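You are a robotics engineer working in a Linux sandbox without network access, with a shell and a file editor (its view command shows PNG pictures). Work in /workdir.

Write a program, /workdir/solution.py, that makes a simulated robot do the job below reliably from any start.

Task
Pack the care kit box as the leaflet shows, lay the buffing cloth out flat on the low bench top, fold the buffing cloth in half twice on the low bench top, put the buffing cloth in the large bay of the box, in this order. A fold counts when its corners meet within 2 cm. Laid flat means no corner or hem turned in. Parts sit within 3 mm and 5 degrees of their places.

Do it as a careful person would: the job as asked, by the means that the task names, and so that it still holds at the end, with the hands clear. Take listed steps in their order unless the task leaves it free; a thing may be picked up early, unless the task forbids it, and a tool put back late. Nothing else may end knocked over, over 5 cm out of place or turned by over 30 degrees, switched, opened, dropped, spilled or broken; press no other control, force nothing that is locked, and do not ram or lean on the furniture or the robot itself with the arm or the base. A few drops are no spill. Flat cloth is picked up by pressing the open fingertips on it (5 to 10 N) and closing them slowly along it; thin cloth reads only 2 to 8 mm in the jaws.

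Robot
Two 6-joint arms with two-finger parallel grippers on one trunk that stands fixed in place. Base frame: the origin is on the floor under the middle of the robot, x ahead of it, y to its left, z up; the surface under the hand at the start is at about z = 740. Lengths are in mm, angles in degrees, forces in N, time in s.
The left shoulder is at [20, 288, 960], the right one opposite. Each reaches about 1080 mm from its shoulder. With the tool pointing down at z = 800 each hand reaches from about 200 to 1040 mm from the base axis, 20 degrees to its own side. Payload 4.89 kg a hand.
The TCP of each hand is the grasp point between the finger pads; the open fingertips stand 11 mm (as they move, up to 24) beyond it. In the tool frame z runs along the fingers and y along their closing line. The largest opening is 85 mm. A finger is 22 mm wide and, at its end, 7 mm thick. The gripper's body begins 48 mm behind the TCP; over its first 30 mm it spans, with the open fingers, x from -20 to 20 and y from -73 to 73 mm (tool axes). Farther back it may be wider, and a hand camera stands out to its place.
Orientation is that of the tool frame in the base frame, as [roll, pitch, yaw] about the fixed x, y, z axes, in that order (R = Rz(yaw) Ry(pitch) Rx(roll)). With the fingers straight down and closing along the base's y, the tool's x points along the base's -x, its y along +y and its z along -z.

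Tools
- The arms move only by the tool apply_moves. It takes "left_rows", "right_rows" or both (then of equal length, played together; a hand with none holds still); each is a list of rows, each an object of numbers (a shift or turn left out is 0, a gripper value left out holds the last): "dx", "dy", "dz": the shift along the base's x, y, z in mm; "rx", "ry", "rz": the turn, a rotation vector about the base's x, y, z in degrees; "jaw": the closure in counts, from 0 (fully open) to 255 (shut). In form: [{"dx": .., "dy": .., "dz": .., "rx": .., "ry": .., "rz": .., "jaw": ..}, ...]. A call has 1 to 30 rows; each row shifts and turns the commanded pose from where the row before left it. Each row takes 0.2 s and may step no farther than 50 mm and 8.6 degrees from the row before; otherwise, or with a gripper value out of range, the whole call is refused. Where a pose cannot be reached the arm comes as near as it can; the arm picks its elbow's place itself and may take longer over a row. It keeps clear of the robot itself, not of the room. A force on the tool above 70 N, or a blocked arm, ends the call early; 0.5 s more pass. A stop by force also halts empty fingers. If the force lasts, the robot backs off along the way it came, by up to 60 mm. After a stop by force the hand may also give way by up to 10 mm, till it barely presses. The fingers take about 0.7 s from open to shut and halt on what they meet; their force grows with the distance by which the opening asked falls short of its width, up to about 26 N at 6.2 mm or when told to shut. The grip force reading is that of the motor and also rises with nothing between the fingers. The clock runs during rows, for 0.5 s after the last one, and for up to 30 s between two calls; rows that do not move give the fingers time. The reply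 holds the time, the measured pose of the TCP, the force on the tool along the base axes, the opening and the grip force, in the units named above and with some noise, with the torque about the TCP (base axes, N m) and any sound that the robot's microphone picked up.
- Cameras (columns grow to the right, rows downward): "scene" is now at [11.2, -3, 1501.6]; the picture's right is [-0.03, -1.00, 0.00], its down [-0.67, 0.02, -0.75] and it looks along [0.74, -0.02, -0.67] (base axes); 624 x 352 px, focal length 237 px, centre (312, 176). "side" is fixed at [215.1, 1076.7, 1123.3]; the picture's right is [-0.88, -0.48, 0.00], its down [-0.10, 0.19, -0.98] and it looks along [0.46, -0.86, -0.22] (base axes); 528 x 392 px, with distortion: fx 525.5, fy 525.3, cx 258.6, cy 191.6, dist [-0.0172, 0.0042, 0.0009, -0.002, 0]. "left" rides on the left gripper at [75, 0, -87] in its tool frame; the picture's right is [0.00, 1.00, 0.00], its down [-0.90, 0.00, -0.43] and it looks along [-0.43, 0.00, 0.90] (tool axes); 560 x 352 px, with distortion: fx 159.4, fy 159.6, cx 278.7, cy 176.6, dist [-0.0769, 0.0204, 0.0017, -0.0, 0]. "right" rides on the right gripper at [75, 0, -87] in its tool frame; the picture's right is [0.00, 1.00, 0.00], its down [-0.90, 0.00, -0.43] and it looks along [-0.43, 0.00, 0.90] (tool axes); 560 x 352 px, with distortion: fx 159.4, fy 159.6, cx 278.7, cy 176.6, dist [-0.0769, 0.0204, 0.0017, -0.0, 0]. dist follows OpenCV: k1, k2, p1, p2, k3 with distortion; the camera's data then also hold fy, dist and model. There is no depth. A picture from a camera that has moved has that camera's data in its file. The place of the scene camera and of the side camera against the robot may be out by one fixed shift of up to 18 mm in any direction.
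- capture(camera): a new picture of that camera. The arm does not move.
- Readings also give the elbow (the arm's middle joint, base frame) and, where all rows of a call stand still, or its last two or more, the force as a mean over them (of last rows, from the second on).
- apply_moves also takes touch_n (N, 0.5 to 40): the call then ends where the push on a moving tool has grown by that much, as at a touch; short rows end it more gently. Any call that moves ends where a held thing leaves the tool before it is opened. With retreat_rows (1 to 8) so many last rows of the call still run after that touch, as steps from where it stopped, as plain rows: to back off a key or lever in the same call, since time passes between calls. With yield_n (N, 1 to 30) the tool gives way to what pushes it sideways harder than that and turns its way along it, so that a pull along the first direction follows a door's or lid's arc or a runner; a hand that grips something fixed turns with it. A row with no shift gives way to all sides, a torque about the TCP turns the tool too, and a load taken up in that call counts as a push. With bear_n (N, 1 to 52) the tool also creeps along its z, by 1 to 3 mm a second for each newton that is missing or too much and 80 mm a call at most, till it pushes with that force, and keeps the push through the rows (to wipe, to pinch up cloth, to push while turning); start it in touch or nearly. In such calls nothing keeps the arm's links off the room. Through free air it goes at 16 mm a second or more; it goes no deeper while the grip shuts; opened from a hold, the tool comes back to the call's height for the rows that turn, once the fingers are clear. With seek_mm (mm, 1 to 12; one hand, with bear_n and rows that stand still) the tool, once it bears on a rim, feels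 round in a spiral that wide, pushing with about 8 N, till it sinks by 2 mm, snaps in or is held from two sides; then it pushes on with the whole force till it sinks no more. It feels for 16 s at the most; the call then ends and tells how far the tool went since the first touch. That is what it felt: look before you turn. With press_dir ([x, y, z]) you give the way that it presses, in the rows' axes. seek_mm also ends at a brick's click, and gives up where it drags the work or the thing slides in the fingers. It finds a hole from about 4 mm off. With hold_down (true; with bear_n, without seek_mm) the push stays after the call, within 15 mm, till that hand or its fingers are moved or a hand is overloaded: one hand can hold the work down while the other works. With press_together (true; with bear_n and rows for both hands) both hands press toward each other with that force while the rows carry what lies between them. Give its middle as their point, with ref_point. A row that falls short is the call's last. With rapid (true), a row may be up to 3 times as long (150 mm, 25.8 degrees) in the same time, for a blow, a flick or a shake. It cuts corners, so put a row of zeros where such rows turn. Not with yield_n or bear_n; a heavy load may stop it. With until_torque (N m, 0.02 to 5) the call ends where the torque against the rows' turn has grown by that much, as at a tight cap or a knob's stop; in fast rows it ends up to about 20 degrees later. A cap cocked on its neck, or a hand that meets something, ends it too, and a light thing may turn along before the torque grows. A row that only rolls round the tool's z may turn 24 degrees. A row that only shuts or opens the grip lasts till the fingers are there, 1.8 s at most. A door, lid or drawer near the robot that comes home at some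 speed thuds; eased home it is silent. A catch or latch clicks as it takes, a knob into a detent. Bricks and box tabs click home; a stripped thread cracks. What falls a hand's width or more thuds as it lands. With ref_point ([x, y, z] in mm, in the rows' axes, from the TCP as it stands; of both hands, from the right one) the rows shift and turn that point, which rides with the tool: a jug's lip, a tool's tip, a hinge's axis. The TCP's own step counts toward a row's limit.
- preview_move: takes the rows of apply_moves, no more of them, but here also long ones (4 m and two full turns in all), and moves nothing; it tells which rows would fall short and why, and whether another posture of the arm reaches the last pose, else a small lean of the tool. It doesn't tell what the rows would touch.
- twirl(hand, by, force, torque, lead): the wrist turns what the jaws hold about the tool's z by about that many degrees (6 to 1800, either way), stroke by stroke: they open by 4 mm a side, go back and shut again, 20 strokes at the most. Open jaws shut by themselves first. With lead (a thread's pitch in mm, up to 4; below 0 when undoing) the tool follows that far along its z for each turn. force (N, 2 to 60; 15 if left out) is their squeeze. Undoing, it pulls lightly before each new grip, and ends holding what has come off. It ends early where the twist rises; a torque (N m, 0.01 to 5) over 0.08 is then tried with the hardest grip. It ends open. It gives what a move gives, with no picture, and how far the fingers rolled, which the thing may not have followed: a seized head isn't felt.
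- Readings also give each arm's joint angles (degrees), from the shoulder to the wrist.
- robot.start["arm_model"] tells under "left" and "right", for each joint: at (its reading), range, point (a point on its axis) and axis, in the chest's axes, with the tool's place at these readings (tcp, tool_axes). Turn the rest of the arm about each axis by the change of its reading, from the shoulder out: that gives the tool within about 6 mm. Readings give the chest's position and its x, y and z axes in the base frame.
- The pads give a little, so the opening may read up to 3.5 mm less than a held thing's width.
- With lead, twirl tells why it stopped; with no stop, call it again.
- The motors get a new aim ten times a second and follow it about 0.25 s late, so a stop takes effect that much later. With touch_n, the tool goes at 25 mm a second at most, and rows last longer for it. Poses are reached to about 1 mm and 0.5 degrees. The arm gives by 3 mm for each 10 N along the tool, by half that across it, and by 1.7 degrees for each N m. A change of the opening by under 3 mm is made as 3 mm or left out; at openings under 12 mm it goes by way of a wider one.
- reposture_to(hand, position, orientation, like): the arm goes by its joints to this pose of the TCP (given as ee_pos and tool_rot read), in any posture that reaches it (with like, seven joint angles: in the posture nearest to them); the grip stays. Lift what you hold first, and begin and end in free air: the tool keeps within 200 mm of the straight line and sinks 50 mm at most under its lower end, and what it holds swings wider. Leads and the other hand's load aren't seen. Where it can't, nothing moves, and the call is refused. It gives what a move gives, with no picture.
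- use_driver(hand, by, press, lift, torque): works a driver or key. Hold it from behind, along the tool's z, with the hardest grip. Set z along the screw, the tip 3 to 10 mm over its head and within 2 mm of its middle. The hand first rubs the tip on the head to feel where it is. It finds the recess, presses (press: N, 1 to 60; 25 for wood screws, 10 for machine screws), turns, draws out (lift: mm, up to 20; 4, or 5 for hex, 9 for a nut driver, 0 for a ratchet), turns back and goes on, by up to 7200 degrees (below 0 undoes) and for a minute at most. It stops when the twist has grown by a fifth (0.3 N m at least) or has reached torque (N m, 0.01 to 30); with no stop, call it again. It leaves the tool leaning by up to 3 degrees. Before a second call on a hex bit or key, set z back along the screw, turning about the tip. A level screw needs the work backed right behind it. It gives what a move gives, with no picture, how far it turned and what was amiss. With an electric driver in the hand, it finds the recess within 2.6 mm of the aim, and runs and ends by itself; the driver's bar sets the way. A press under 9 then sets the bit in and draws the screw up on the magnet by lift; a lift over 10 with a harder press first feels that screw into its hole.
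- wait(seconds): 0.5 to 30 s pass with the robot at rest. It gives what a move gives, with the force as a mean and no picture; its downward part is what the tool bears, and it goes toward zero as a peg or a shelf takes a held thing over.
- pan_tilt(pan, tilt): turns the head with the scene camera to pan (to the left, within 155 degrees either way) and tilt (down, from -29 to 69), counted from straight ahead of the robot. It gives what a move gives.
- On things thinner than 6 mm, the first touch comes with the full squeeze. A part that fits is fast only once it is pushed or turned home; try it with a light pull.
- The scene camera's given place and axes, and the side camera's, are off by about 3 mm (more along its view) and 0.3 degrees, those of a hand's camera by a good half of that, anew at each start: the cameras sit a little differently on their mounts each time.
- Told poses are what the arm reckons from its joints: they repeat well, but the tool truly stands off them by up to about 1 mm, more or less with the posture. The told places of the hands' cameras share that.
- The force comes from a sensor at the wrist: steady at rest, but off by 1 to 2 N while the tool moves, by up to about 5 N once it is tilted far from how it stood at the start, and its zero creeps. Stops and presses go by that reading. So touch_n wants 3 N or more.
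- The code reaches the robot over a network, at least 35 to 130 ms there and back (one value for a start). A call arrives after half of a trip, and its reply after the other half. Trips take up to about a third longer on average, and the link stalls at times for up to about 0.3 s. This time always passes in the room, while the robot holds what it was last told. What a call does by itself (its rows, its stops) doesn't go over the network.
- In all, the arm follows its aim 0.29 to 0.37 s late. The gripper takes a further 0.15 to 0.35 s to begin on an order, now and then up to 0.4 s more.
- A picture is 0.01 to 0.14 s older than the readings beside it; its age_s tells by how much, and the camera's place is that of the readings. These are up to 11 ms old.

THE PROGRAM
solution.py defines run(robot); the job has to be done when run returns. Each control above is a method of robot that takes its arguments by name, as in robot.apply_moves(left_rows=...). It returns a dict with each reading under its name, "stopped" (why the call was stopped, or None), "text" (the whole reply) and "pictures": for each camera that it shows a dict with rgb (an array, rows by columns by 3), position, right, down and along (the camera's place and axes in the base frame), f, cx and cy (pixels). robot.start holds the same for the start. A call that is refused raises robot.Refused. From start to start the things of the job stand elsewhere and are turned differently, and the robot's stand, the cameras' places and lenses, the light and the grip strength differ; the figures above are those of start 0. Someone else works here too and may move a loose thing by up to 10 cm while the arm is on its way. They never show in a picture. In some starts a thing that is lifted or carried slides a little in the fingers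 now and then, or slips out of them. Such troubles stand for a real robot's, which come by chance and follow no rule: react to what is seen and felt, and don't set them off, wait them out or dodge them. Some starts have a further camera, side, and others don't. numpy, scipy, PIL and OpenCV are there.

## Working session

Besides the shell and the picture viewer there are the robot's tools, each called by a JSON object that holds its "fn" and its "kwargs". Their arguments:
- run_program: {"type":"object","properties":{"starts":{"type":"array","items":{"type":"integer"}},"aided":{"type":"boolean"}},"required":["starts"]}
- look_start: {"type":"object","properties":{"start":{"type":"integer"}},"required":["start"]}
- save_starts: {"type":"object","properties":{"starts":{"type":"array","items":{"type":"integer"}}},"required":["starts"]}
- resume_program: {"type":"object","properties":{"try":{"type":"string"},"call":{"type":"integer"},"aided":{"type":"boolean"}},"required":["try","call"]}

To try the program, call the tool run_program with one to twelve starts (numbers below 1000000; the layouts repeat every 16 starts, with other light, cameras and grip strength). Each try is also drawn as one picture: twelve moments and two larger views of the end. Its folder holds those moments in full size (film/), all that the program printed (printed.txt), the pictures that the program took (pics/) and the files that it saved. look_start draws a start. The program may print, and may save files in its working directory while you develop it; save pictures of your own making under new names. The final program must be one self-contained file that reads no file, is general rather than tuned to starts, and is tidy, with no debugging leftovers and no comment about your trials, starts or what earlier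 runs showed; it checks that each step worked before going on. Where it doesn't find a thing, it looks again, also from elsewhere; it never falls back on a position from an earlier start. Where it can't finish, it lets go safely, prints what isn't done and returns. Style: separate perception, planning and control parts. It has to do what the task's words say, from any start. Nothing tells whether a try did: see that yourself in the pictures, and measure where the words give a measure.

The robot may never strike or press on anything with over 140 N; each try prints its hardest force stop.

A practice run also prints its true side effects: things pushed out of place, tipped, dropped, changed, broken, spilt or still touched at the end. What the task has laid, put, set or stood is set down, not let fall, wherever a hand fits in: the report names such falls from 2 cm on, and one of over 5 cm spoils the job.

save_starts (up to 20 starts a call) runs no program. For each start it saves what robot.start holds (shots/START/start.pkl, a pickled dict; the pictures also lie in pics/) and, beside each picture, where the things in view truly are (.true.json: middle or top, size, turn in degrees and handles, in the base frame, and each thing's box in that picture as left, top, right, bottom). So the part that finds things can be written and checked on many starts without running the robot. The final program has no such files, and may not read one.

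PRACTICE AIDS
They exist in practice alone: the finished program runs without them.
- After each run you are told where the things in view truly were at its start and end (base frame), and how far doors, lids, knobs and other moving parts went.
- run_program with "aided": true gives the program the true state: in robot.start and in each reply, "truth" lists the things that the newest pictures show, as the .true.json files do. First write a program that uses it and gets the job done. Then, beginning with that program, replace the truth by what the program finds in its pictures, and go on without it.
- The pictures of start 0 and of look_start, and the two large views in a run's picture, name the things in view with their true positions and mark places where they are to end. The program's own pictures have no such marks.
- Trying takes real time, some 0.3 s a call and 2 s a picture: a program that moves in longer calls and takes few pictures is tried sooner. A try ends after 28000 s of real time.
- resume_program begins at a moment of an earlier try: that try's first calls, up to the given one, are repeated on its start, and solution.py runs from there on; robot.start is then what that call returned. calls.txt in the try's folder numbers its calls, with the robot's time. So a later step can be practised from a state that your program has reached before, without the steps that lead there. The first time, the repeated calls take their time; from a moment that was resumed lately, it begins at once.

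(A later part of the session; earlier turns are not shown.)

```bash
cd /workdir/dev; cat p00_head.py p05_shapes.py p10_view.py
```

```text
"""Packs the care kit box, then spreads the buffing cloth, folds it twice and lays it in the large bay."""
import contextlib
import functools
import heapq
import itertools
import math
from dataclasses import dataclass

import cv2
import numpy as np
from scipy import ndimage, optimize, spatial
from scipy.spatial.transform import Rotation

# ======================================================================================
# Geometry (mm, degrees, base frame)
# ======================================================================================
HANDS = ("left", "right")
X, Y, Z = np.eye(3)
DOWN = np.diag([-1.0, 1.0, -1.0])       # fingers straight down, camera on the robot's side


class Failed(Exception):
    """A step could not be done."""


def vec(*values):
    return np.array(values, float)


def unit(v):
    v = np.asarray(v, float)
    return v / max(np.linalg.norm(v), 1e-12)


def norm(v):
    return float(np.linalg.norm(v))


def at_height(p, z):
    return vec(p[0], p[1], z)


def heading(degrees):
    return vec(math.cos(math.radians(degrees)), math.sin(math.radians(degrees)), 0)


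def bearing(v):
    return math.degrees(math.atan2(v[1], v[0]))


def wrap(degrees, period=360.0):
    return (degrees + period / 2) % period - period / 2


def turn(rotvec):
    return cv2.Rodrigues(np.radians(np.asarray(rotvec, float)))[0]


def turn_of(matrix):
    return np.degrees(Rotation.from_matrix(matrix).as_rotvec())


def angle_between(a, b):
    return math.degrees(math.acos(np.clip(unit(a) @ unit(b), -1, 1)))


def frame_from(z, y):
    """Rotation whose z axis is z and whose y axis is as near to y as it can be."""
    z = unit(z)
    y = unit(y - (y @ z) * z)
    return np.column_stack([np.cross(y, z), y, z])


@dataclass
class Pose:
    p: np.ndarray
    R: np.ndarray

    def __matmul__(self, other):
        return Pose(self.p + self.R @ other.p, self.R @ other.R)

    def inverse(self):
        return Pose(-self.R.T @ self.p, self.R.T)

    def to_world(self, points):
        return np.asarray(points, float) @ self.R.T + self.p

    def to_local(self, points):
        return (np.asarray(points, float) - self.p) @ self.R

    def shifted(self, shift):
        return Pose(self.p + shift, self.R)

    def raised(self, height):
        return self.shifted(height * Z)

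    def backed(self, distance):
        return self.shifted(-distance * self.R[:, 2])

    def toward(self, other, share):
        return Pose(self.p + share * (other.p - self.p), turn(share * turn_of(other.R @ self.R.T)) @ self.R)


def tool_down(p, yaw=0.0, lean=None):
    """Tool pose with the fingers down, turned by yaw; lean tips the fingers that way, by its length in degrees."""
    R = turn(yaw * Z) @ DOWN
    if lean is not None:
        R = turn(np.cross(lean, Z)) @ R
    return Pose(np.asarray(p, float), R)



# ======================================================================================
# The things of the job: their shapes and colours, about their middles, z up
# ======================================================================================
BENCH_Z = 740.0


def block_distance(points, half):
    q = np.abs(points) - half
    return np.linalg.norm(np.maximum(q, 0), axis=-1) + np.minimum(q.max(axis=-1), 0)


def spaced(low, high, step):
    """The middles of equal pieces, about step long, of a range."""
    count = max(round((high - low) / step), 1)
    return low + (np.arange(count) + 0.5) * (high - low) / count


def line_pieces(a, b, step=9.0):
    """A straight edge cut into pieces of three points each."""
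    shares = spaced(0, 1, step / norm(b - a))
    return a + (shares[:, None] + vec(-1, 0, 1) / (3 * len(shares)))[..., None] * (b - a)


def ring_pieces(centre, radius):
    angles = spaced(0, 2 * np.pi, min(6 / radius, 0.5))
    angles = angles[:, None] + vec(-1, 0, 1) * 2 * np.pi / (3 * len(angles))
    return centre + radius * np.stack([np.cos(angles), np.sin(angles), 0 * angles], axis=-1)


def outline_pieces(half, z):
    corners = [vec(sx * half[0], sy * half[1], z) for sx, sy in ((1, 1), (-1, 1), (-1, -1), (1, -1))]
    return [line_pieces(a + 2 * unit(b - a), b - 2 * unit(b - a)) for a, b in zip(corners, np.roll(corners, 1, axis=0))]


class Shape:
    """A solid with points all over its surface (skin), their normals and the names of their colours."""
    GRAIN = 4.0

    def __init__(self, name, size, patches):
        self.name, self.size = name, vec(*size)
        self.skin, self.normals, self.colours = (np.array(column) for column in zip(*patches))
        self.height = self.size[2]


class Slab(Shape):
    """A block, perhaps with a bay (size) or round wells (x, radius) sunk into its top."""

    def __init__(self, name, size, colour, depth=0.0, bay=None, wells=(), lining=None):
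        self.half, self.depth, self.bay, self.wells = vec(*size) / 2, depth, bay, wells
        patches = []
        for axis, sign in itertools.product(range(3), (1, -1)):
            spans = [[sign * h] if i == axis else spaced(-h, h, self.GRAIN) for i, h in enumerate(self.half)]
            points = np.array(list(itertools.product(*spans)))
            open_top = self.hollow_distance(points) < 0
            patches += [(p, sign * np.eye(3)[axis], lining if hollow else colour) for p, hollow in zip(points, open_top)]
        super().__init__(name, size, patches)
        top = self.half[2]
        pieces = outline_pieces(self.half, top) + outline_pieces(self.half, -top)
        pieces += [ring_pieces(vec(x, 0, top), radius) for x, radius in wells]
        if bay:
            pieces += outline_pieces(vec(*bay) / 2, top)
        else:
            corners = [self.half * vec(sx, sy, 0) for sx in (1, -1) for sy in (1, -1)]
            pieces += [line_pieces(c - 0.85 * top * Z, c + 0.85 * top * Z) for c in corners]
        self.pieces = np.concatenate(pieces)

    def hollow_distance(self, points):
        sideways = np.full(points.shape[:-1], np.inf)
        if self.bay:
            sideways = block_distance(points[..., :2], vec(*self.bay) / 2)
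        for x, radius in self.wells:
            sideways = np.minimum(sideways, np.hypot(points[..., 0] - x, points[..., 1]) - radius)
        return np.maximum(sideways, self.half[2] - self.depth - points[..., 2])

    def distance(self, points):
        return np.maximum(block_distance(points, self.half), -self.hollow_distance(points))

    def edges(self, eye):
        return self.pieces


class Turned(Shape):
    """A round part, given from its foot up by bands: (height at the band's top, radius there, colour)."""

    def __init__(self, name, bands, lid):
        height = bands[-1][0]
        self.levels = vec(0, *[band[0] for band in bands]) - height / 2
        self.radii = vec(bands[0][1], *[band[1] for band in bands])
        self.radius = self.radii.max()
        colours = [band[2] for band in bands]
        around = lambda radius: [heading(a) for a in spaced(0, 360, math.degrees(self.GRAIN / radius))]
        patches = []
        for z in spaced(-height / 2, height / 2, self.GRAIN / 2):
            band, radius = np.searchsorted(self.levels, z) - 1, self.radius_at(z)
            slope = np.diff(self.radii)[band] / np.diff(self.levels)[band]
            patches += [(radius * d + z * Z, unit(d - slope * Z), colours[band]) for d in around(radius)]
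        for end, sign, colour in ((0, -1, colours[0]), (-1, 1, lid)):
            for radius in spaced(0, self.radii[end], self.GRAIN / 2):
                patches += [(radius * d + self.levels[end] * Z, sign * Z, colour) for d in around(radius)]
        super().__init__(name, (2 * self.radius, 2 * self.radius, height), patches)
        marked = [i for i, pair in enumerate(zip([None] + colours, colours + [None])) if pair[0] != pair[1]]
        self.rings = np.concatenate([ring_pieces(self.levels[i] * Z, self.radii[i]) for i in marked])

    def radius_at(self, z):
        return np.interp(z, self.levels, self.radii)

    def distance(self, points):
        z = points[..., 2]
        return np.maximum(np.hypot(points[..., 0], points[..., 1]) - self.radius_at(z), np.abs(z) - self.height / 2)

    def edges(self, eye):
        """The rings between its colours, and its outline as seen from the eye."""
        pieces = [self.rings]
        for (z0, z1), (r0, r1) in zip(itertools.pairwise(self.levels), itertools.pairwise(self.radii)):
            cosine = (r0 + (r1 - r0) * (eye[2] - z0) / (z1 - z0)) / max(norm(eye[:2]), 1e-6)
            if abs(cosine) < 0.9 and z1 - z0 > 4:
                for side in (1, -1):
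                    d = heading(bearing(eye) + side * math.degrees(math.acos(cosine)))
                    pieces.append(line_pieces(r0 * d + z0 * Z, r1 * d + z1 * Z, 6))
        return np.concatenate(pieces)


BOTTLE = Turned("bottle", [(18, 18, "amber"), (20.7, 18, "green"), (48.8, 18, "white"), (57, 18, "green"),
                           (61.5, 18, "amber"), (74.5, 9.6, "amber"), (90, 9.6, "black")], "black")
TIN = Turned("tin", [(7.8, 20, "metal"), (10, 20, "yellow"), (26.5, 20, "white"), (31.7, 20, "yellow"),
                     (40, 20, "metal")], "lid")
APPLICATOR = Turned("applicator", [(8.5, 16, "white"), (17.5, 16, "beech"), (24.5, 8, "beech"), (29.5, 8, "beech"),
                                   (37, 13, "beech"), (51, 13, "beech"), (54, 10, "beech")], "beech")
CORK = Turned("cork", [(6, 13, "tan"), (49, 13, "red"), (55, 13, "tan")], "tan")
WELLS = {BOTTLE: -68.5, TIN: -18.3, APPLICATOR: 29.8, CORK: 72.3}       # along the rack, in the leaflet's order
RACK_BRIDGE = 8.0                                                        # where its top is solid near its middle
PLAY = 0.5
RACK = Slab("rack", (189, 52, 36), "walnut", 14, wells=[(x, part.radius + PLAY) for part, x in WELLS.items()], lining="well")
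DIVIDER = Slab("divider", (197, 8, 26), "cherry")
BOX = Slab("box", (208, 270, 32), "birch", 26, bay=(190, 252), lining="birch")
BOARD = Slab("job board", (220, 310, 9), "slate")
HOLDER = Slab("holder", (15, 29, 11), "birch")
HOLDERS = (vec(-59.5, 125, 10), vec(59.5, 125, 10))                      # on the board
PARTS = (DIVIDER, RACK, *WELLS)
SLOTS_Y, SMALL_BAY_Y, LARGE_BAY_Y = 68.0, 99.0, -31.0                   # along the box
CAMERA = vec(75, 0, -87)                                                 # in the tool frame


def fingertip(opening):
    """How far the fingertips stand beyond the TCP."""
    return float(np.interp(opening, (0, 20, 40, 56, 65, 85), (24, 23.8, 22.4, 19.7, 17.5, 11)))


def gripper_distance(points, opening, with_camera=True):
    """Distance of points (tool frame) from the gripper."""
    x, y, z = np.abs(points[..., 0]), np.abs(points[..., 1]), points[..., 2]
    tip, pad = fingertip(opening), opening / 2
    outer = np.interp(z, (-62, tip - 46, tip - 38, tip - 7, tip - 5), (62 + opening / 8, pad + 31, pad + 13, pad + 13, pad + 7))
    inner = np.interp(z, (-49, -48, tip - 45), (-50, max(pad - 14, 0), pad))
    thick = np.interp(z, (-95, -75, tip - 58, tip - 50, tip - 37), (40, 22, 20, 14, 11))
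    distance = np.max([x - thick, 0.8 * (y - outer), inner - y, z - tip], axis=0)
    if with_camera:
        distance = np.minimum(distance, block_distance(points - vec(62, 0, -103), vec(36, 24, 24)))
    return distance


# ======================================================================================
# Perception: pictures
# ======================================================================================
def bench_grid(region, step, z=BENCH_Z):
    """Level points, in rows along x and columns along y, over a region (its low and its high corner)."""
    xs, ys = (np.arange(low, high - 1e-6, step) + step / 2 for low, high in zip(*region))
    return np.stack(np.meshgrid(xs, ys, [z], indexing="ij"), axis=-1)[:, :, 0]


class View:
    """A picture with its camera. A hand's camera also knows which pixels its own gripper hides."""

    def __init__(self, picture, mount=None, tool=None, opening=0.0):
        self.rgb = np.asarray(picture["rgb"], np.float32)
        self.focal = vec(picture["f"], picture.get("fy", picture["f"]))
        self.centre = vec(picture["cx"], picture["cy"])
        self.lens = vec(*picture.get("dist", np.zeros(5)))
        axes = np.column_stack([picture["right"], picture["down"], picture["along"]])
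        self.told = Pose(vec(*picture["position"]), Rotation.from_matrix(axes).as_matrix())
        self.remount(mount)
        self.size = np.array(self.rgb.shape[1::-1])
        self.clear = np.ones(self.rgb.shape[:2], bool) if tool is None else self._beside_gripper(tool, opening)
        self.cache = {}

    def remount(self, mount):
        """Takes over how the camera truly sits, against its told place."""
        self.calibrated = mount is not None
        self.camera = self.told @ mount if self.calibrated else self.told

    def project(self, points):
        """Pixels (column, row) of points; far outside the picture for those that the lens can't take in."""
        local = self.camera.to_local(points)
        x, y = (local[..., i] / np.maximum(local[..., 2], 1e-3) for i in (0, 1))
        x, y = np.clip(x, -3, 3), np.clip(y, -3, 3)
        k1, k2, p1, p2, k3 = self.lens
        r2 = x * x + y * y
        gain = 1 + r2 * (k1 + r2 * (k2 + r2 * k3))
        bent = np.stack([x * gain + 2 * p1 * x * y + p2 * (r2 + 2 * x * x), y * gain + p1 * (r2 + 2 * y * y) + 2 * p2 * x * y], axis=-1)
        return np.where((r2 < 4.5)[..., None], bent * self.focal + self.centre, -1e3)

    def rays(self, pixels):
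        pixels = np.asarray(pixels, float)
        matrix = np.array([[self.focal[0], 0, self.centre[0]], [0, self.focal[1], self.centre[1]], [0, 0, 1]])
        flat = cv2.undistortPointsIter(pixels.reshape(-1, 1, 2), matrix, self.lens, None, None, (cv2.TERM_CRITERIA_COUNT, 20, 0))
        return (np.c_[flat[:, 0], np.ones(len(flat))] @ self.camera.R.T).reshape(*pixels.shape[:-1], 3)

    def on_level(self, pixels, z):
        rays = self.rays(pixels)
        return self.camera.p + rays * (z - self.camera.p[2]) / np.minimum(rays[..., 2:], -1e-3)

    def _beside_gripper(self, tool, opening):
        grid = np.stack(np.meshgrid(np.arange(0, self.size[0], 4), np.arange(0, self.size[1], 4)), axis=-1) + 1.5
        eye, rays = tool.to_local(self.camera.p), self.rays(grid) @ tool.R
        hidden = np.zeros(grid.shape[:2], bool)
        for x in (38, 28, 20, 14, 10, 5, 0, -5, -10):
            points = eye + rays * (x - eye[0]) / np.minimum(rays[..., :1], -1e-3)
            hidden |= gripper_distance(points, opening, with_camera=False) < 2.5
        return cv2.resize(hidden.astype(np.uint8), tuple(self.size), interpolation=cv2.INTER_NEAREST) == 0

    def lookup(self, image, pixels, outside=0):
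        """The image's values at the nearest pixels."""
        nearest = np.rint(pixels).astype(int)
        inside = ((nearest >= 0) & (nearest < self.size)).all(axis=-1)
        column, row = np.moveaxis(np.clip(nearest, 0, self.size - 1), -1, 0)
        return np.where(inside.reshape(inside.shape + (1,) * (image.ndim - 2)), image[row, column], outside)

    def sample(self, image, pixels):
        """The image's values between the pixels, for a two-dimensional array of them."""
        return cv2.remap(image, pixels.astype(np.float32), None, cv2.INTER_CUBIC, borderMode=cv2.BORDER_REPLICATE)

    def sees(self, points):
        return self.lookup(self.clear, self.project(points), False)

    def white(self):
        """The colour of the bench top, which is the commonest light colour at its level."""
        grid = bench_grid(((680, -800), (1100, 420)), 8)
        grid = grid[self.sees(grid)]
        colours = self.lookup(self.rgb, self.project(grid)) if len(grid) > 50 else self.rgb[self.clear]
        light = colours.min(axis=1)
        low, high = np.percentile(light, (60, 90))
        return np.median(colours[(light >= low) & (light <= high)], axis=0)

    def tones(self):
        """Each pixel's colour against the bench's: lightness, redness and blueness, as logarithms."""
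        red, green, blue = np.moveaxis(np.log(cv2.GaussianBlur(self.rgb, (0, 0), 0.6) / self.white + 0.08), -1, 0)
        return np.stack([(red + green + blue) / 3, red - green, blue - green], axis=-1).astype(np.float32)
```

```bash
cd /workdir/dev; cat p12_find.py p14_fit.py p16_cloth.py p20_scene.py
```

```text
# ======================================================================================
# Perception: finding a rigid thing by its colours
# ======================================================================================
PALETTE = {     # tone (see View.tones) and its spread
    "amber": ((-0.65, 0.33, -0.64), (0.3, 0.1, 0.14)),
    "green": ((-0.85, -0.25, -0.3), (0.35, 0.2, 0.2)),
    "white": ((-0.1, -0.03, 0.0), (0.3, 0.04, 0.06)),
    "black": ((-1.4, -0.02, 0.05), (0.35, 0.06, 0.08)),
    "yellow": ((-0.3, 0.02, -0.3), (0.35, 0.05, 0.16)),
    "metal": ((-0.45, -0.02, 0.04), (0.35, 0.04, 0.04)),
    "lid": ((-0.15, -0.06, 0.07), (0.25, 0.02, 0.03)),
    "beech": ((-0.5, 0.34, -0.26), (0.3, 0.06, 0.05)),
    "tan": ((-0.3, 0.16, -0.24), (0.3, 0.07, 0.06)),
    "red": ((-0.92, 0.65, -0.1), (0.3, 0.08, 0.06)),
    "cherry": ((-0.3, 0.25, -0.21), (0.3, 0.06, 0.04)),
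    "walnut": ((-0.65, 0.2, -0.1), (0.35, 0.05, 0.04)),
    "well": ((-1.3, 0.19, -0.07), (0.45, 0.08, 0.06)),
}


def likeness(view, colour):
    """For each pixel, how much likelier its tone is for this colour than for the picture at large (logarithm)."""
    if "commonness" not in view.cache:
        cell, low = vec(0.15, 0.025, 0.025), vec(-2.6, -1.0, -1.2)
        index = np.clip(((view.tones - low) / cell).astype(int), 0, (22, 79, 63))
        counts = np.zeros((23, 80, 64))
        np.add.at(counts, tuple(index[view.clear].T), 1 / view.clear.sum() / cell.prod())
        view.cache["commonness"] = ndimage.gaussian_filter(counts, 1.0)[tuple(np.moveaxis(index, -1, 0))] + 0.15
    if colour not in view.cache:
        tone, spread = map(np.array, PALETTE[colour])
        density = (1 + (((view.tones - tone) / spread) ** 2).sum(axis=-1) / 8) ** -5.5 / (14 * spread.prod())
        ratio = np.log(0.15 + np.minimum(density / view.cache["commonness"], 12))
        view.cache[colour] = np.where(view.clear, ratio, 0).astype(np.float32)
    return view.cache[colour]


def colour_scores(shape, views, positions, rotations, samples):
    """How well the views bear out each of these poses."""
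    picked = np.random.default_rng(0).permutation(len(shape.skin))[:samples]
    points = positions[:, None] + shape.skin[picked] @ rotations.transpose(0, 2, 1)
    normals = shape.normals[picked] @ rotations.transpose(0, 2, 1)
    scores = np.zeros(len(positions))
    for view in views:
        sight = view.camera.p - points
        facing = np.maximum((sight * normals).sum(axis=-1) / np.linalg.norm(sight, axis=-1), 0)
        pixels = view.project(points)
        for colour in set(shape.colours[picked]):
            of_it = shape.colours[picked] == colour
            scores += (facing[:, of_it] * view.lookup(likeness(view, colour), pixels[:, of_it])).sum(axis=1)
    return scores / len(picked)


def lowest_z(shape, positions, rotations):
    """The height of the lowest point, for one pose or many."""
    up = np.abs(rotations[..., 2, :])
    if isinstance(shape, Slab):
        return positions[..., 2] - up @ shape.half
    return positions[..., 2] - up[..., 2] * shape.height / 2 - np.hypot(up[..., 0], up[..., 1]) * shape.radius


def resting_ways(shape):
    """Rotations in which a thing may rest, roughly."""
    if isinstance(shape, Turned):
        return np.array([np.eye(3), turn(180 * X)] + [turn(yaw * Z) @ turn(90 * X) for yaw in range(0, 360, 24)])
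    return np.array([turn(yaw * Z) @ turn(roll * X) for roll in (0, 90) for yaw in range(0, 360 if shape.wells else 180, 6)])


def likely_spots(shape, views, region, count):
    """The spots on the bench, within region, near which the views agree on all of the thing's colours."""
    grid, total = bench_grid(region, 5), 0
    for colour, share in zip(*np.unique(shape.colours, return_counts=True)):
        levels = []
        for height in np.arange(8, shape.height + 18, 9):
            pixels = [view.project(grid + height * Z) for view in views]
            levels.append(sum(view.lookup(likeness(view, colour), p) for view, p in zip(views, pixels)))
        near = ndimage.maximum_filter(np.max(levels, axis=0), max(round(min(shape.size[0], shape.height) / 8), 1))
        total = total + math.sqrt(share) * ndimage.gaussian_filter(near, 1.0)
    return grid.reshape(-1, 3)[np.argsort(-total, axis=None)[:count]]


def climb(shape, views, positions, rotations, judge):
    """Improves each pose by random trials in ever smaller steps."""
    random, trials, count = np.random.default_rng(1), 40, len(positions)
    lever = np.maximum(np.roll(shape.size, 1), np.roll(shape.size, 2)) / 2
    for step in (5, 4, 3, 2.2, 1.6, 1.1, 0.8, 0.5):
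        change = random.normal(size=(count, trials, 6)) * step * (random.random((count, trials, 6)) < 0.6)
        change[:, 0] = 0
        turns = Rotation.from_rotvec((change[..., 3:] / lever).reshape(-1, 3)).as_matrix().reshape(count, trials, 3, 3)
        moved, turned = positions[:, None] + change[..., :3], rotations[:, None] @ turns
        scores = judge(moved.reshape(-1, 3), turned.reshape(-1, 3, 3), 300).reshape(count, trials)
        best = np.arange(count), scores.argmax(axis=1)
        positions, rotations = moved[best], turned[best]
    return positions, rotations


def search(shape, views, region, others=()):
    """The poses of a thing within region that fit the views' colours best and keep out of the others (shape, pose)."""
    def judge(positions, rotations, samples):
        gap = lowest_z(shape, positions, rotations) - BENCH_Z
        penalty = 0.02 * (np.maximum(-2 - gap, 0) + np.maximum(gap - 16, 0))
        for other, pose in others:
            penalty += 0.05 * np.maximum(shape.size.min() / 3 - other.distance(pose.to_local(positions)), 0)
        return colour_scores(shape, views, positions, rotations, samples) - len(views) * penalty

    spots, ways = likely_spots(shape, views, region, 300), resting_ways(shape)
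    rest = 6 - lowest_z(shape, np.zeros(3), ways)
    positions = (spots[:, None] + rest[:, None] * Z).reshape(-1, 3)
    rotations = np.tile(ways, (len(spots), 1, 1))
    scores = np.concatenate([judge(positions[i:i + 3000], rotations[i:i + 3000], 70) for i in range(0, len(positions), 3000)])
    leaders = []
    for _ in range(10):
        leaders.append(scores.argmax())
        alike = np.einsum("kij,ij->k", rotations, rotations[leaders[-1]]) > 2.5
        scores[alike & (np.linalg.norm(positions - positions[leaders[-1]], axis=1) < 15)] = -np.inf
    positions, rotations = climb(shape, views, positions[leaders], rotations[leaders], judge)
    scores = judge(positions, rotations, 1500)
    return [Pose(positions[i], rotations[i]) for i in np.argsort(-scores)[:3] if scores[i] > scores.max() - 0.25 * abs(scores.max())]


def unhidden(view, points, solids):
    """Which points none of the solids (shape, pose) hides from the camera. The points lie on the first of them."""
    sight = view.camera.p - points
    sight /= np.linalg.norm(sight, axis=-1, keepdims=True)
    along = points[:, None] + sight[:, None] * np.r_[1.5, 3, np.arange(6, 130, 5)][:, None]
    free = np.ones(len(points), bool)
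    for number, (shape, pose) in enumerate(solids):
        free &= shape.distance(pose.to_local(along)).min(axis=1) > (2.0 if number else -0.25)
    return free


def colour_match(shape, views, pose, others=(), unseen=-2.0):
    """The mean likeness of the surface that the views show: over 0 where the thing is there, down to -1.9."""
    picked = np.random.default_rng(0).permutation(len(shape.skin))[:800]
    points, normals, colours = pose.to_world(shape.skin[picked]), shape.normals[picked] @ pose.R.T, shape.colours[picked]
    total, shown = 0.0, 0.0
    for view in views:
        sight = view.camera.p - points
        facing = np.maximum((sight * normals).sum(axis=1) / np.linalg.norm(sight, axis=1), 0)
        facing *= view.sees(points) & unhidden(view, points, [(shape, pose), *others])
        shown += facing.sum()
        for colour in set(colours):
            total += facing[colours == colour] @ view.lookup(likeness(view, colour), view.project(points[colours == colour]))
    return float(total / shown) if shown > 0.06 * len(picked) else unseen


def find_dark_rectangle(views, size, z, region):
    """The level pose of a rectangle of this size, at height z within region, that is darker inside than outside."""
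    step, (low, high) = 2.0, np.array(region, float)
    middle, radius = (low + high) / 2, norm(high - low) / 2 + norm(size) / 2
    grid = bench_grid((middle - radius, middle + radius), step, z)
    slopes, counts = np.zeros((2, *grid.shape[:2]), np.float32), 1e-3
    for view in views:
        seen = ndimage.binary_erosion(view.sees(grid), iterations=3)
        light = ndimage.gaussian_filter(view.sample(view.tones[..., 0] + view.tones[..., 2], view.project(grid)), 0.8)
        slopes += np.tanh(np.array(np.gradient(light)) / 0.06) * seen
        counts = counts + seen
    slopes /= counts
    best, centre, cells = (-np.inf, None), (np.array(grid.shape[:2]) - 1) / 2, np.rint(vec(*size) / step).astype(int)
    for yaw in np.arange(0, 180, 1.5):
        R = turn(yaw * Z)
        warp, sides = cv2.getRotationMatrix2D(tuple(centre), -yaw, 1), []
        for axis in (0, 1):
            slope = cv2.warpAffine(np.tensordot(R[:2, axis], slopes, 1).astype(np.float32), warp, grid.shape[:2])
            line = ndimage.uniform_filter1d(slope, cells[1 - axis], axis=1 - axis)
            sides += [sign * np.roll(line, -sign * (cells[axis] // 2), axis) for sign in (1, -1)]
        score = np.sqrt(np.clip(sides, 0, None) + 0.02).sum(axis=0)
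        for cell in np.argwhere(score >= max(score.max(), best[0])):
            p = at_height(middle + R[:2, :2] @ (cell - centre) * step, z)
            if (p[:2] > low).all() and (p[:2] < high).all():
                best = (score.max(), Pose(p, R))
    return best[1]


def slot_darkness(views, box):
    """How much darker than the rim beside them the box's slots are, if it lies this way round."""
    points = box.to_world([[(side * (BOX.bay[0] / 2 + 1.5), SLOTS_Y + along, BOX.half[2]) for along in (-11, -2, 2, 11)] for side in (1, -1)])
    drops = [light @ (1, -1, -1, 1) for view in views
             for light, seen in zip(view.sample(view.tones[..., 0], view.project(points)), view.sees(points)) if seen.all()]
    return float(np.mean(drops)) / 2 if drops else 0.0


def benchness(view):
    """For each pixel: 1 where it has the bench top's colour, falling to 0 where it hasn't."""
    light, red, blue = np.moveaxis(view.tones, -1, 0)
    return np.exp(-(np.minimum(light + 0.15, 0) / 0.45) ** 2 - (red / 0.16) ** 2 - (blue / 0.2) ** 2).astype(np.float32)


def find_front_edge(views):
    """The x of the bench's front edge, from views that look down on it from over the bench; None if they don't show it."""
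    eye = np.mean([view.camera.p for view in views], axis=0)
    grid, rises, counts = bench_grid(((400, eye[1] - 220), (eye[0], eye[1] + 120)), 0.5)[:, ::16], 0, 0
    for view in views:
        seen = ndimage.binary_erosion(view.sees(grid), np.ones((25, 1)))
        rises = rises + (seen * ndimage.gaussian_filter1d(view.sample(benchness(view), view.project(grid)), 6, axis=0, order=1)).sum(axis=1)
        counts = counts + seen.sum(axis=1)
    steps = 15 * rises / (counts + 10)
    return float(grid[steps.argmax(), 0, 0]) if steps.max() > 0.5 else None


# ======================================================================================
# Perception: fitting a rigid thing's edges to the pictures
# ======================================================================================
@dataclass
class Fit:
    pose: Pose
    support: float      # share of the edges in view that the pictures bear out
    count: int          # pieces of edge that they bear out


def edge_offsets(view, pixels, normals, reach):
    """For pieces of edge: how far along its normal the picture's edge lies (pixels), and how strong that is."""
    steps = np.arange(-reach - 3, reach + 3.1, 0.5)
    lines = pixels[:, :, None] + steps[:, None] * normals[:, None, None]
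    profile = view.sample(view.rgb, lines.reshape(-1, len(steps), 2)).reshape(*lines.shape[:3], 3).mean(axis=1)
    slope = ndimage.gaussian_filter1d(profile, 1.2, axis=1, order=1) * 2
    grey = slope.mean(axis=-1)
    strength = np.sqrt(grey ** 2 + 2 * ((slope - grey[..., None]) ** 2).sum(axis=-1))
    left, middle, right = strength[:, :-2], strength[:, 1:-1], strength[:, 2:]
    peaks = (middle > left) & (middle >= right) & (np.abs(steps[1:-1]) <= reach)
    merit = np.where(peaks, np.sqrt(middle) * np.exp(-(steps[1:-1] / reach) ** 2), 0)
    best = np.arange(len(pixels)), merit.argmax(axis=1)
    between = 0.5 * (left[best] - right[best]) / np.minimum(left[best] - 2 * middle[best] + right[best], -1e-6)
    return steps[1:-1][best[1]] + 0.5 * np.clip(between, -1, 1), np.where(merit[best] > 0, middle[best], 0)


def edge_equations(view, shape, pose, others, reach):
    """Offsets of the thing's edges in a view, their weights, and how they change with a small shift and turn of it."""
    pieces = pose.to_world(shape.edges(pose.to_local(view.camera.p)))
    pieces = pieces[view.sees(pieces).all(axis=1)]
    pieces = pieces[unhidden(view, pieces[:, 1], [(shape, pose), *others])]
    pixels = view.project(pieces)
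    along = pixels[:, 2] - pixels[:, 0]
    length = np.linalg.norm(along, axis=1)
    usable = (length > 1.0) & ((pixels[:, 1] > 4) & (pixels[:, 1] < view.size - 5)).all(axis=1)
    if not usable.any():
        return np.zeros(0), np.zeros(0), np.zeros((0, 2, 3))
    points, pixels, normals = pieces[usable, 1], pixels[usable], (along[usable] / length[usable, None])[:, ::-1] * (1, -1)
    offsets, strength = edge_offsets(view, pixels, normals, reach)
    rate = ((view.project(points[:, None] + 0.1 * np.eye(3)) - pixels[:, 1:2]) * normals[:, None]).sum(axis=-1) / 0.1
    return offsets, strength ** 2 / (strength ** 2 + 16), np.stack([rate, np.radians(np.cross(points - pose.p, rate))], axis=1)


def fit_edges(shape, views, guess, slack, others=(), axes=np.eye(3), start=np.zeros(6)):
    """Moves a guessed pose till the thing's edges lie on those in the views.
    Slack tells how far off the guess may be, in mm along and degrees about the axes."""
    change, prior = np.array(start, float), vec(*slack) ** -2.0
    changed = lambda: Pose(guess.p + axes @ change[:3], turn(axes @ change[3:]) @ guess.R)
    for reach in (4, 3, 2.5, 2, 1.5, 1.5, 1.5):
        offsets, weights, rates = map(np.concatenate, zip(*(edge_equations(v, shape, changed(), others, reach) for v in views)))
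        rates, step = (rates @ axes).reshape(-1, 6), np.zeros(6)
        for _ in range(4):
            weighted = rates.T * weights / (1 + ((offsets - rates @ step) / (0.3 * reach)) ** 2) ** 2 / 0.5 ** 2
            step = np.linalg.solve(weighted @ rates + np.diag(prior), weighted @ offsets - prior * change)
        change += step
    borne = (np.abs(offsets) < 0.7) & (weights > 0.4)
    return Fit(changed(), float(borne.sum() / max(len(borne), 1)), int(borne.sum()))


def best_fit(shape, views, guess, slack, others=(), axes=np.eye(3)):
    """The best of the edge fits that begin at the guess and all round it."""
    starts = [np.zeros(6)] + [sign * slack[i] * np.eye(6)[i] for i in range(6) if slack[i] >= 3 for sign in (1, -1)]
    return max((fit_edges(shape, views, guess, slack, others, axes, start) for start in starts), key=lambda fit: fit.count * fit.support)


def fit_mount(views, guess):
    """How a hand's camera sits against its told place, from several views of the empty box; None if they don't show it."""
    rim = BOX.pieces[BOX.pieces[:, 1, 2] > 0, 1]
    sightings = []
    for view in views:
        fit = best_fit(BOX, [view], guess, (5, 5, 4, 0.5, 0.5, 2))
        points = rim[view.sees(fit.pose.to_world(rim))]
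        if fit.support > 0.7 and fit.count > 80:
            sightings.append((view, points, view.project(fit.pose.to_world(points))))
    if len(sightings) < 3:
        return None

    def errors(change):
        box = Pose(guess.p + at_height(change[6:8], 0), turn(change[8] * Z) @ guess.R)
        for view, _, _ in sightings:
            view.remount(Pose(change[:3], turn(change[3:6])))
        misses = [(view.project(box.to_world(points)) - pixels).ravel() for view, points, pixels in sightings]
        return np.concatenate(misses + [change[:6] / (2, 2, 3, 0.3, 0.3, 0.3)])

    change = optimize.least_squares(errors, np.zeros(9), loss="soft_l1").x
    return Pose(change[:3], turn(change[3:6])) if np.median(np.abs(errors(change))) < 0.5 else None


# ======================================================================================
# Perception: the cloth
# ======================================================================================
def greenness(view):
    return -view.tones[..., 1] - 0.5 * view.tones[..., 2]


def cloth_footprint(views, front):
    """Points of the bench that the cloth covers in all the views that show them."""
    grid = bench_grid(((front, -620), (front + 520, 260)), 6)
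    seen, green = np.zeros((2, *grid.shape[:2]), int)
    for view in views:
        shown = view.sees(grid + 5 * Z)
        seen += shown
        green += shown & (view.lookup(greenness(view), view.project(grid + 5 * Z)) > 0.22)
    return grid[ndimage.binary_opening((seen > 0) & (green >= 0.7 * seen), np.ones((3, 3)))]


# ======================================================================================
# Perception: what is known of the bench
# ======================================================================================
def level_pose(p, yaw):
    return Pose(np.asarray(p, float), turn(yaw * Z))


def on_bench(box):
    return level_pose(at_height(box.p, BENCH_Z + BOX.half[2]), bearing(box.R[:, 0]))


def tilt_of(pose):
    return angle_between(pose.R[:, 2], Z)


def plain_pose(shape, pose):
    """Of the poses in which a symmetrical part looks the same, the one that is most nearly upright."""
    R = pose.R
    if shape is DIVIDER and (R[2, 2] if abs(R[2, 2]) > 0.7 else R[2, 1]) < 0 or shape is CORK and R[2, 2] < 0:
        R = R @ turn(180 * X)
    if isinstance(shape, Turned):
        R = frame_from(R[:, 2], np.cross(Z, R[:, 2]) if tilt_of(Pose(pose.p, R)) % 175 > 5 else Y)
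    return Pose(pose.p, R)


def around(p, distance):
    return p[:2] - distance, p[:2] + distance


class Scene:
    """The last known places of the rigid things, the cloth's footprint and the bench's front edge."""

    def __init__(self):
        self.front = None
        self.places = {}
        self.packed = []
        self.cloth = np.zeros((0, 3))

    def solids(self, without=None):
        return [(shape, pose) for shape, pose in self.places.items() if shape not in (without, BOARD)]

    def seat(self, part):
        """Where a part belongs."""
        if part in WELLS:
            return self.places[RACK] @ Pose(vec(WELLS[part], 0, RACK.half[2] - RACK.depth + part.height / 2), np.eye(3))
        along = SLOTS_Y if part is DIVIDER else SMALL_BAY_Y
        return self.places[BOX] @ level_pose((0, along, BOX.half[2] - BOX.depth + part.height / 2), 0)

    def put_box(self, pose):
        """Notes the box's place; what is packed goes with it."""
        for part in self.packed:
            self.places[part] = pose @ self.places[BOX].inverse() @ self.places[part]
        self.places[BOX] = pose

    def refit_box(self, views, guess, others=()):
        """Fits the box near a guess; tells whether it is there."""
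        guess = on_bench(guess)
        inside = [(part, guess @ self.places[BOX].inverse() @ self.places[part]) for part in self.packed]
        fit = best_fit(BOX, views, guess, (4, 4, 0.15 if all(v.calibrated for v in views) else 2, 0.05, 0.05, 2), inside + list(others))
        if fit.support < 0.6 or fit.count < 40:
            return False
        self.put_box(fit.pose)
        return True

    def find_box(self, views, region, others=()):
        """Looks for the box within region; which way round it lies is taken from its last place."""
        rim = find_dark_rectangle(views, BOX.bay, BENCH_Z + BOX.height, region)
        if rim is None:
            return False
        last = bearing(self.places[BOX].R[:, 0]) if BOX in self.places else 0.0
        return self.refit_box(views, level_pose(rim.p, last + wrap(bearing(rim.R[:, 0]) - last, 180)), others)

    def orient_box(self, views):
        """Tells the empty box's ends apart by its slots."""
        ways = [self.places[BOX], self.places[BOX] @ level_pose((0, 0, 0), 180)]
        darkness = [slot_darkness(views, way) for way in ways]
        self.places[BOX] = ways[int(np.argmax(darkness))]
        return abs(darkness[0] - darkness[1]) > 0.08

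    def find_board(self, views, region):
        top = find_dark_rectangle(views, BOARD.size[:2] - 4, BENCH_Z + BOARD.height, region)
        if top is not None:
            self.places[BOARD] = level_pose(top.p - BOARD.half[2] * Z, 90 + wrap(bearing(top.R[:, 0]) - 90, 180))

    def refit_part(self, part, views, guesses):
        """Fits a part near the best of some guesses, either way round; tells whether it is there."""
        others, rated = self.solids(without=part), []
        for guess, R in itertools.product(guesses, [np.eye(3)] + {TIN: [turn(180 * X)], RACK: [turn(180 * Z)]}.get(part, [])):
            fit = best_fit(part, views, Pose(guess.p, guess.R @ R), (3, 3, 3, 6, 6, 6), others)
            match = colour_match(part, views, fit.pose, others)
            if match > 0.3 and fit.support > 0.45:
                rated.append((0.5 * match + 2 * fit.support, fit.pose))
        if rated:
            self.places[part] = plain_pose(part, max(rated, key=lambda pair: pair[0])[1])
        return bool(rated)

    def find_part(self, part, views, region):
        (x0, y0), high = region
        guesses = search(part, views, ((max(x0, self.front - 15), y0), high), self.solids(without=part))
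        if part in self.places:
            guesses.append(self.places[part])
        if region[1][1] > self.places[BOX].p[1] - BOX.half[0] and (part not in WELLS or RACK in self.packed):
            guesses.append(self.seat(part))
        return self.refit_part(part, views, guesses)

    def has_gone(self, part, views):
        """Whether the views show that a part is no longer at its last place."""
        return colour_match(part, views, self.places[part], self.solids(without=part), unseen=1.0) < -0.2

    def obstacles(self, middle, without=None, reach=220.0):
        """Points on all that stands near a place, and the room that a hand has to leave to each."""
        floor = bench_grid(around(middle, reach), 5).reshape(-1, 3)
        ground = [floor[floor[:, 0] > self.front - 3]]
        things = [self.cloth + height * Z for height in (3, 15, 30, 42)]
        for shape, pose in self.places.items():
            if shape is BOARD:
                ground.append(pose.to_world(BOARD.skin[BOARD.normals[:, 2] >= 0]))
                things += [pose.to_world(HOLDER.skin + holder) for holder in HOLDERS]
            elif shape is BOX:
                things.append(pose.to_world(BOX.skin[(BOX.hollow_distance(BOX.skin) > 0) & (BOX.normals[:, 2] >= 0)]))
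            elif shape is not without:
                things.append(pose.to_world(shape.skin))
        near = lambda points: points[(np.abs(points[:, :2] - middle[:2]) < reach).all(axis=1)]
        return near(np.concatenate(ground)), near(np.concatenate(things))

    def skyline(self, a, b, width=110.0):
        """The height of the tallest thing near the way from a to b."""
        _, things = self.obstacles((a + b) / 2, reach=norm(b - a) / 2 + width)
        way = (b - a)[:2]
        shares = np.clip((things[:, :2] - a[:2]) @ way / max(way @ way, 1.0), 0, 1)
        near = np.linalg.norm(things[:, :2] - a[:2] - shares[:, None] * way, axis=1) < width
        return float(things[near, 2].max(initial=BENCH_Z + BOARD.height))
```

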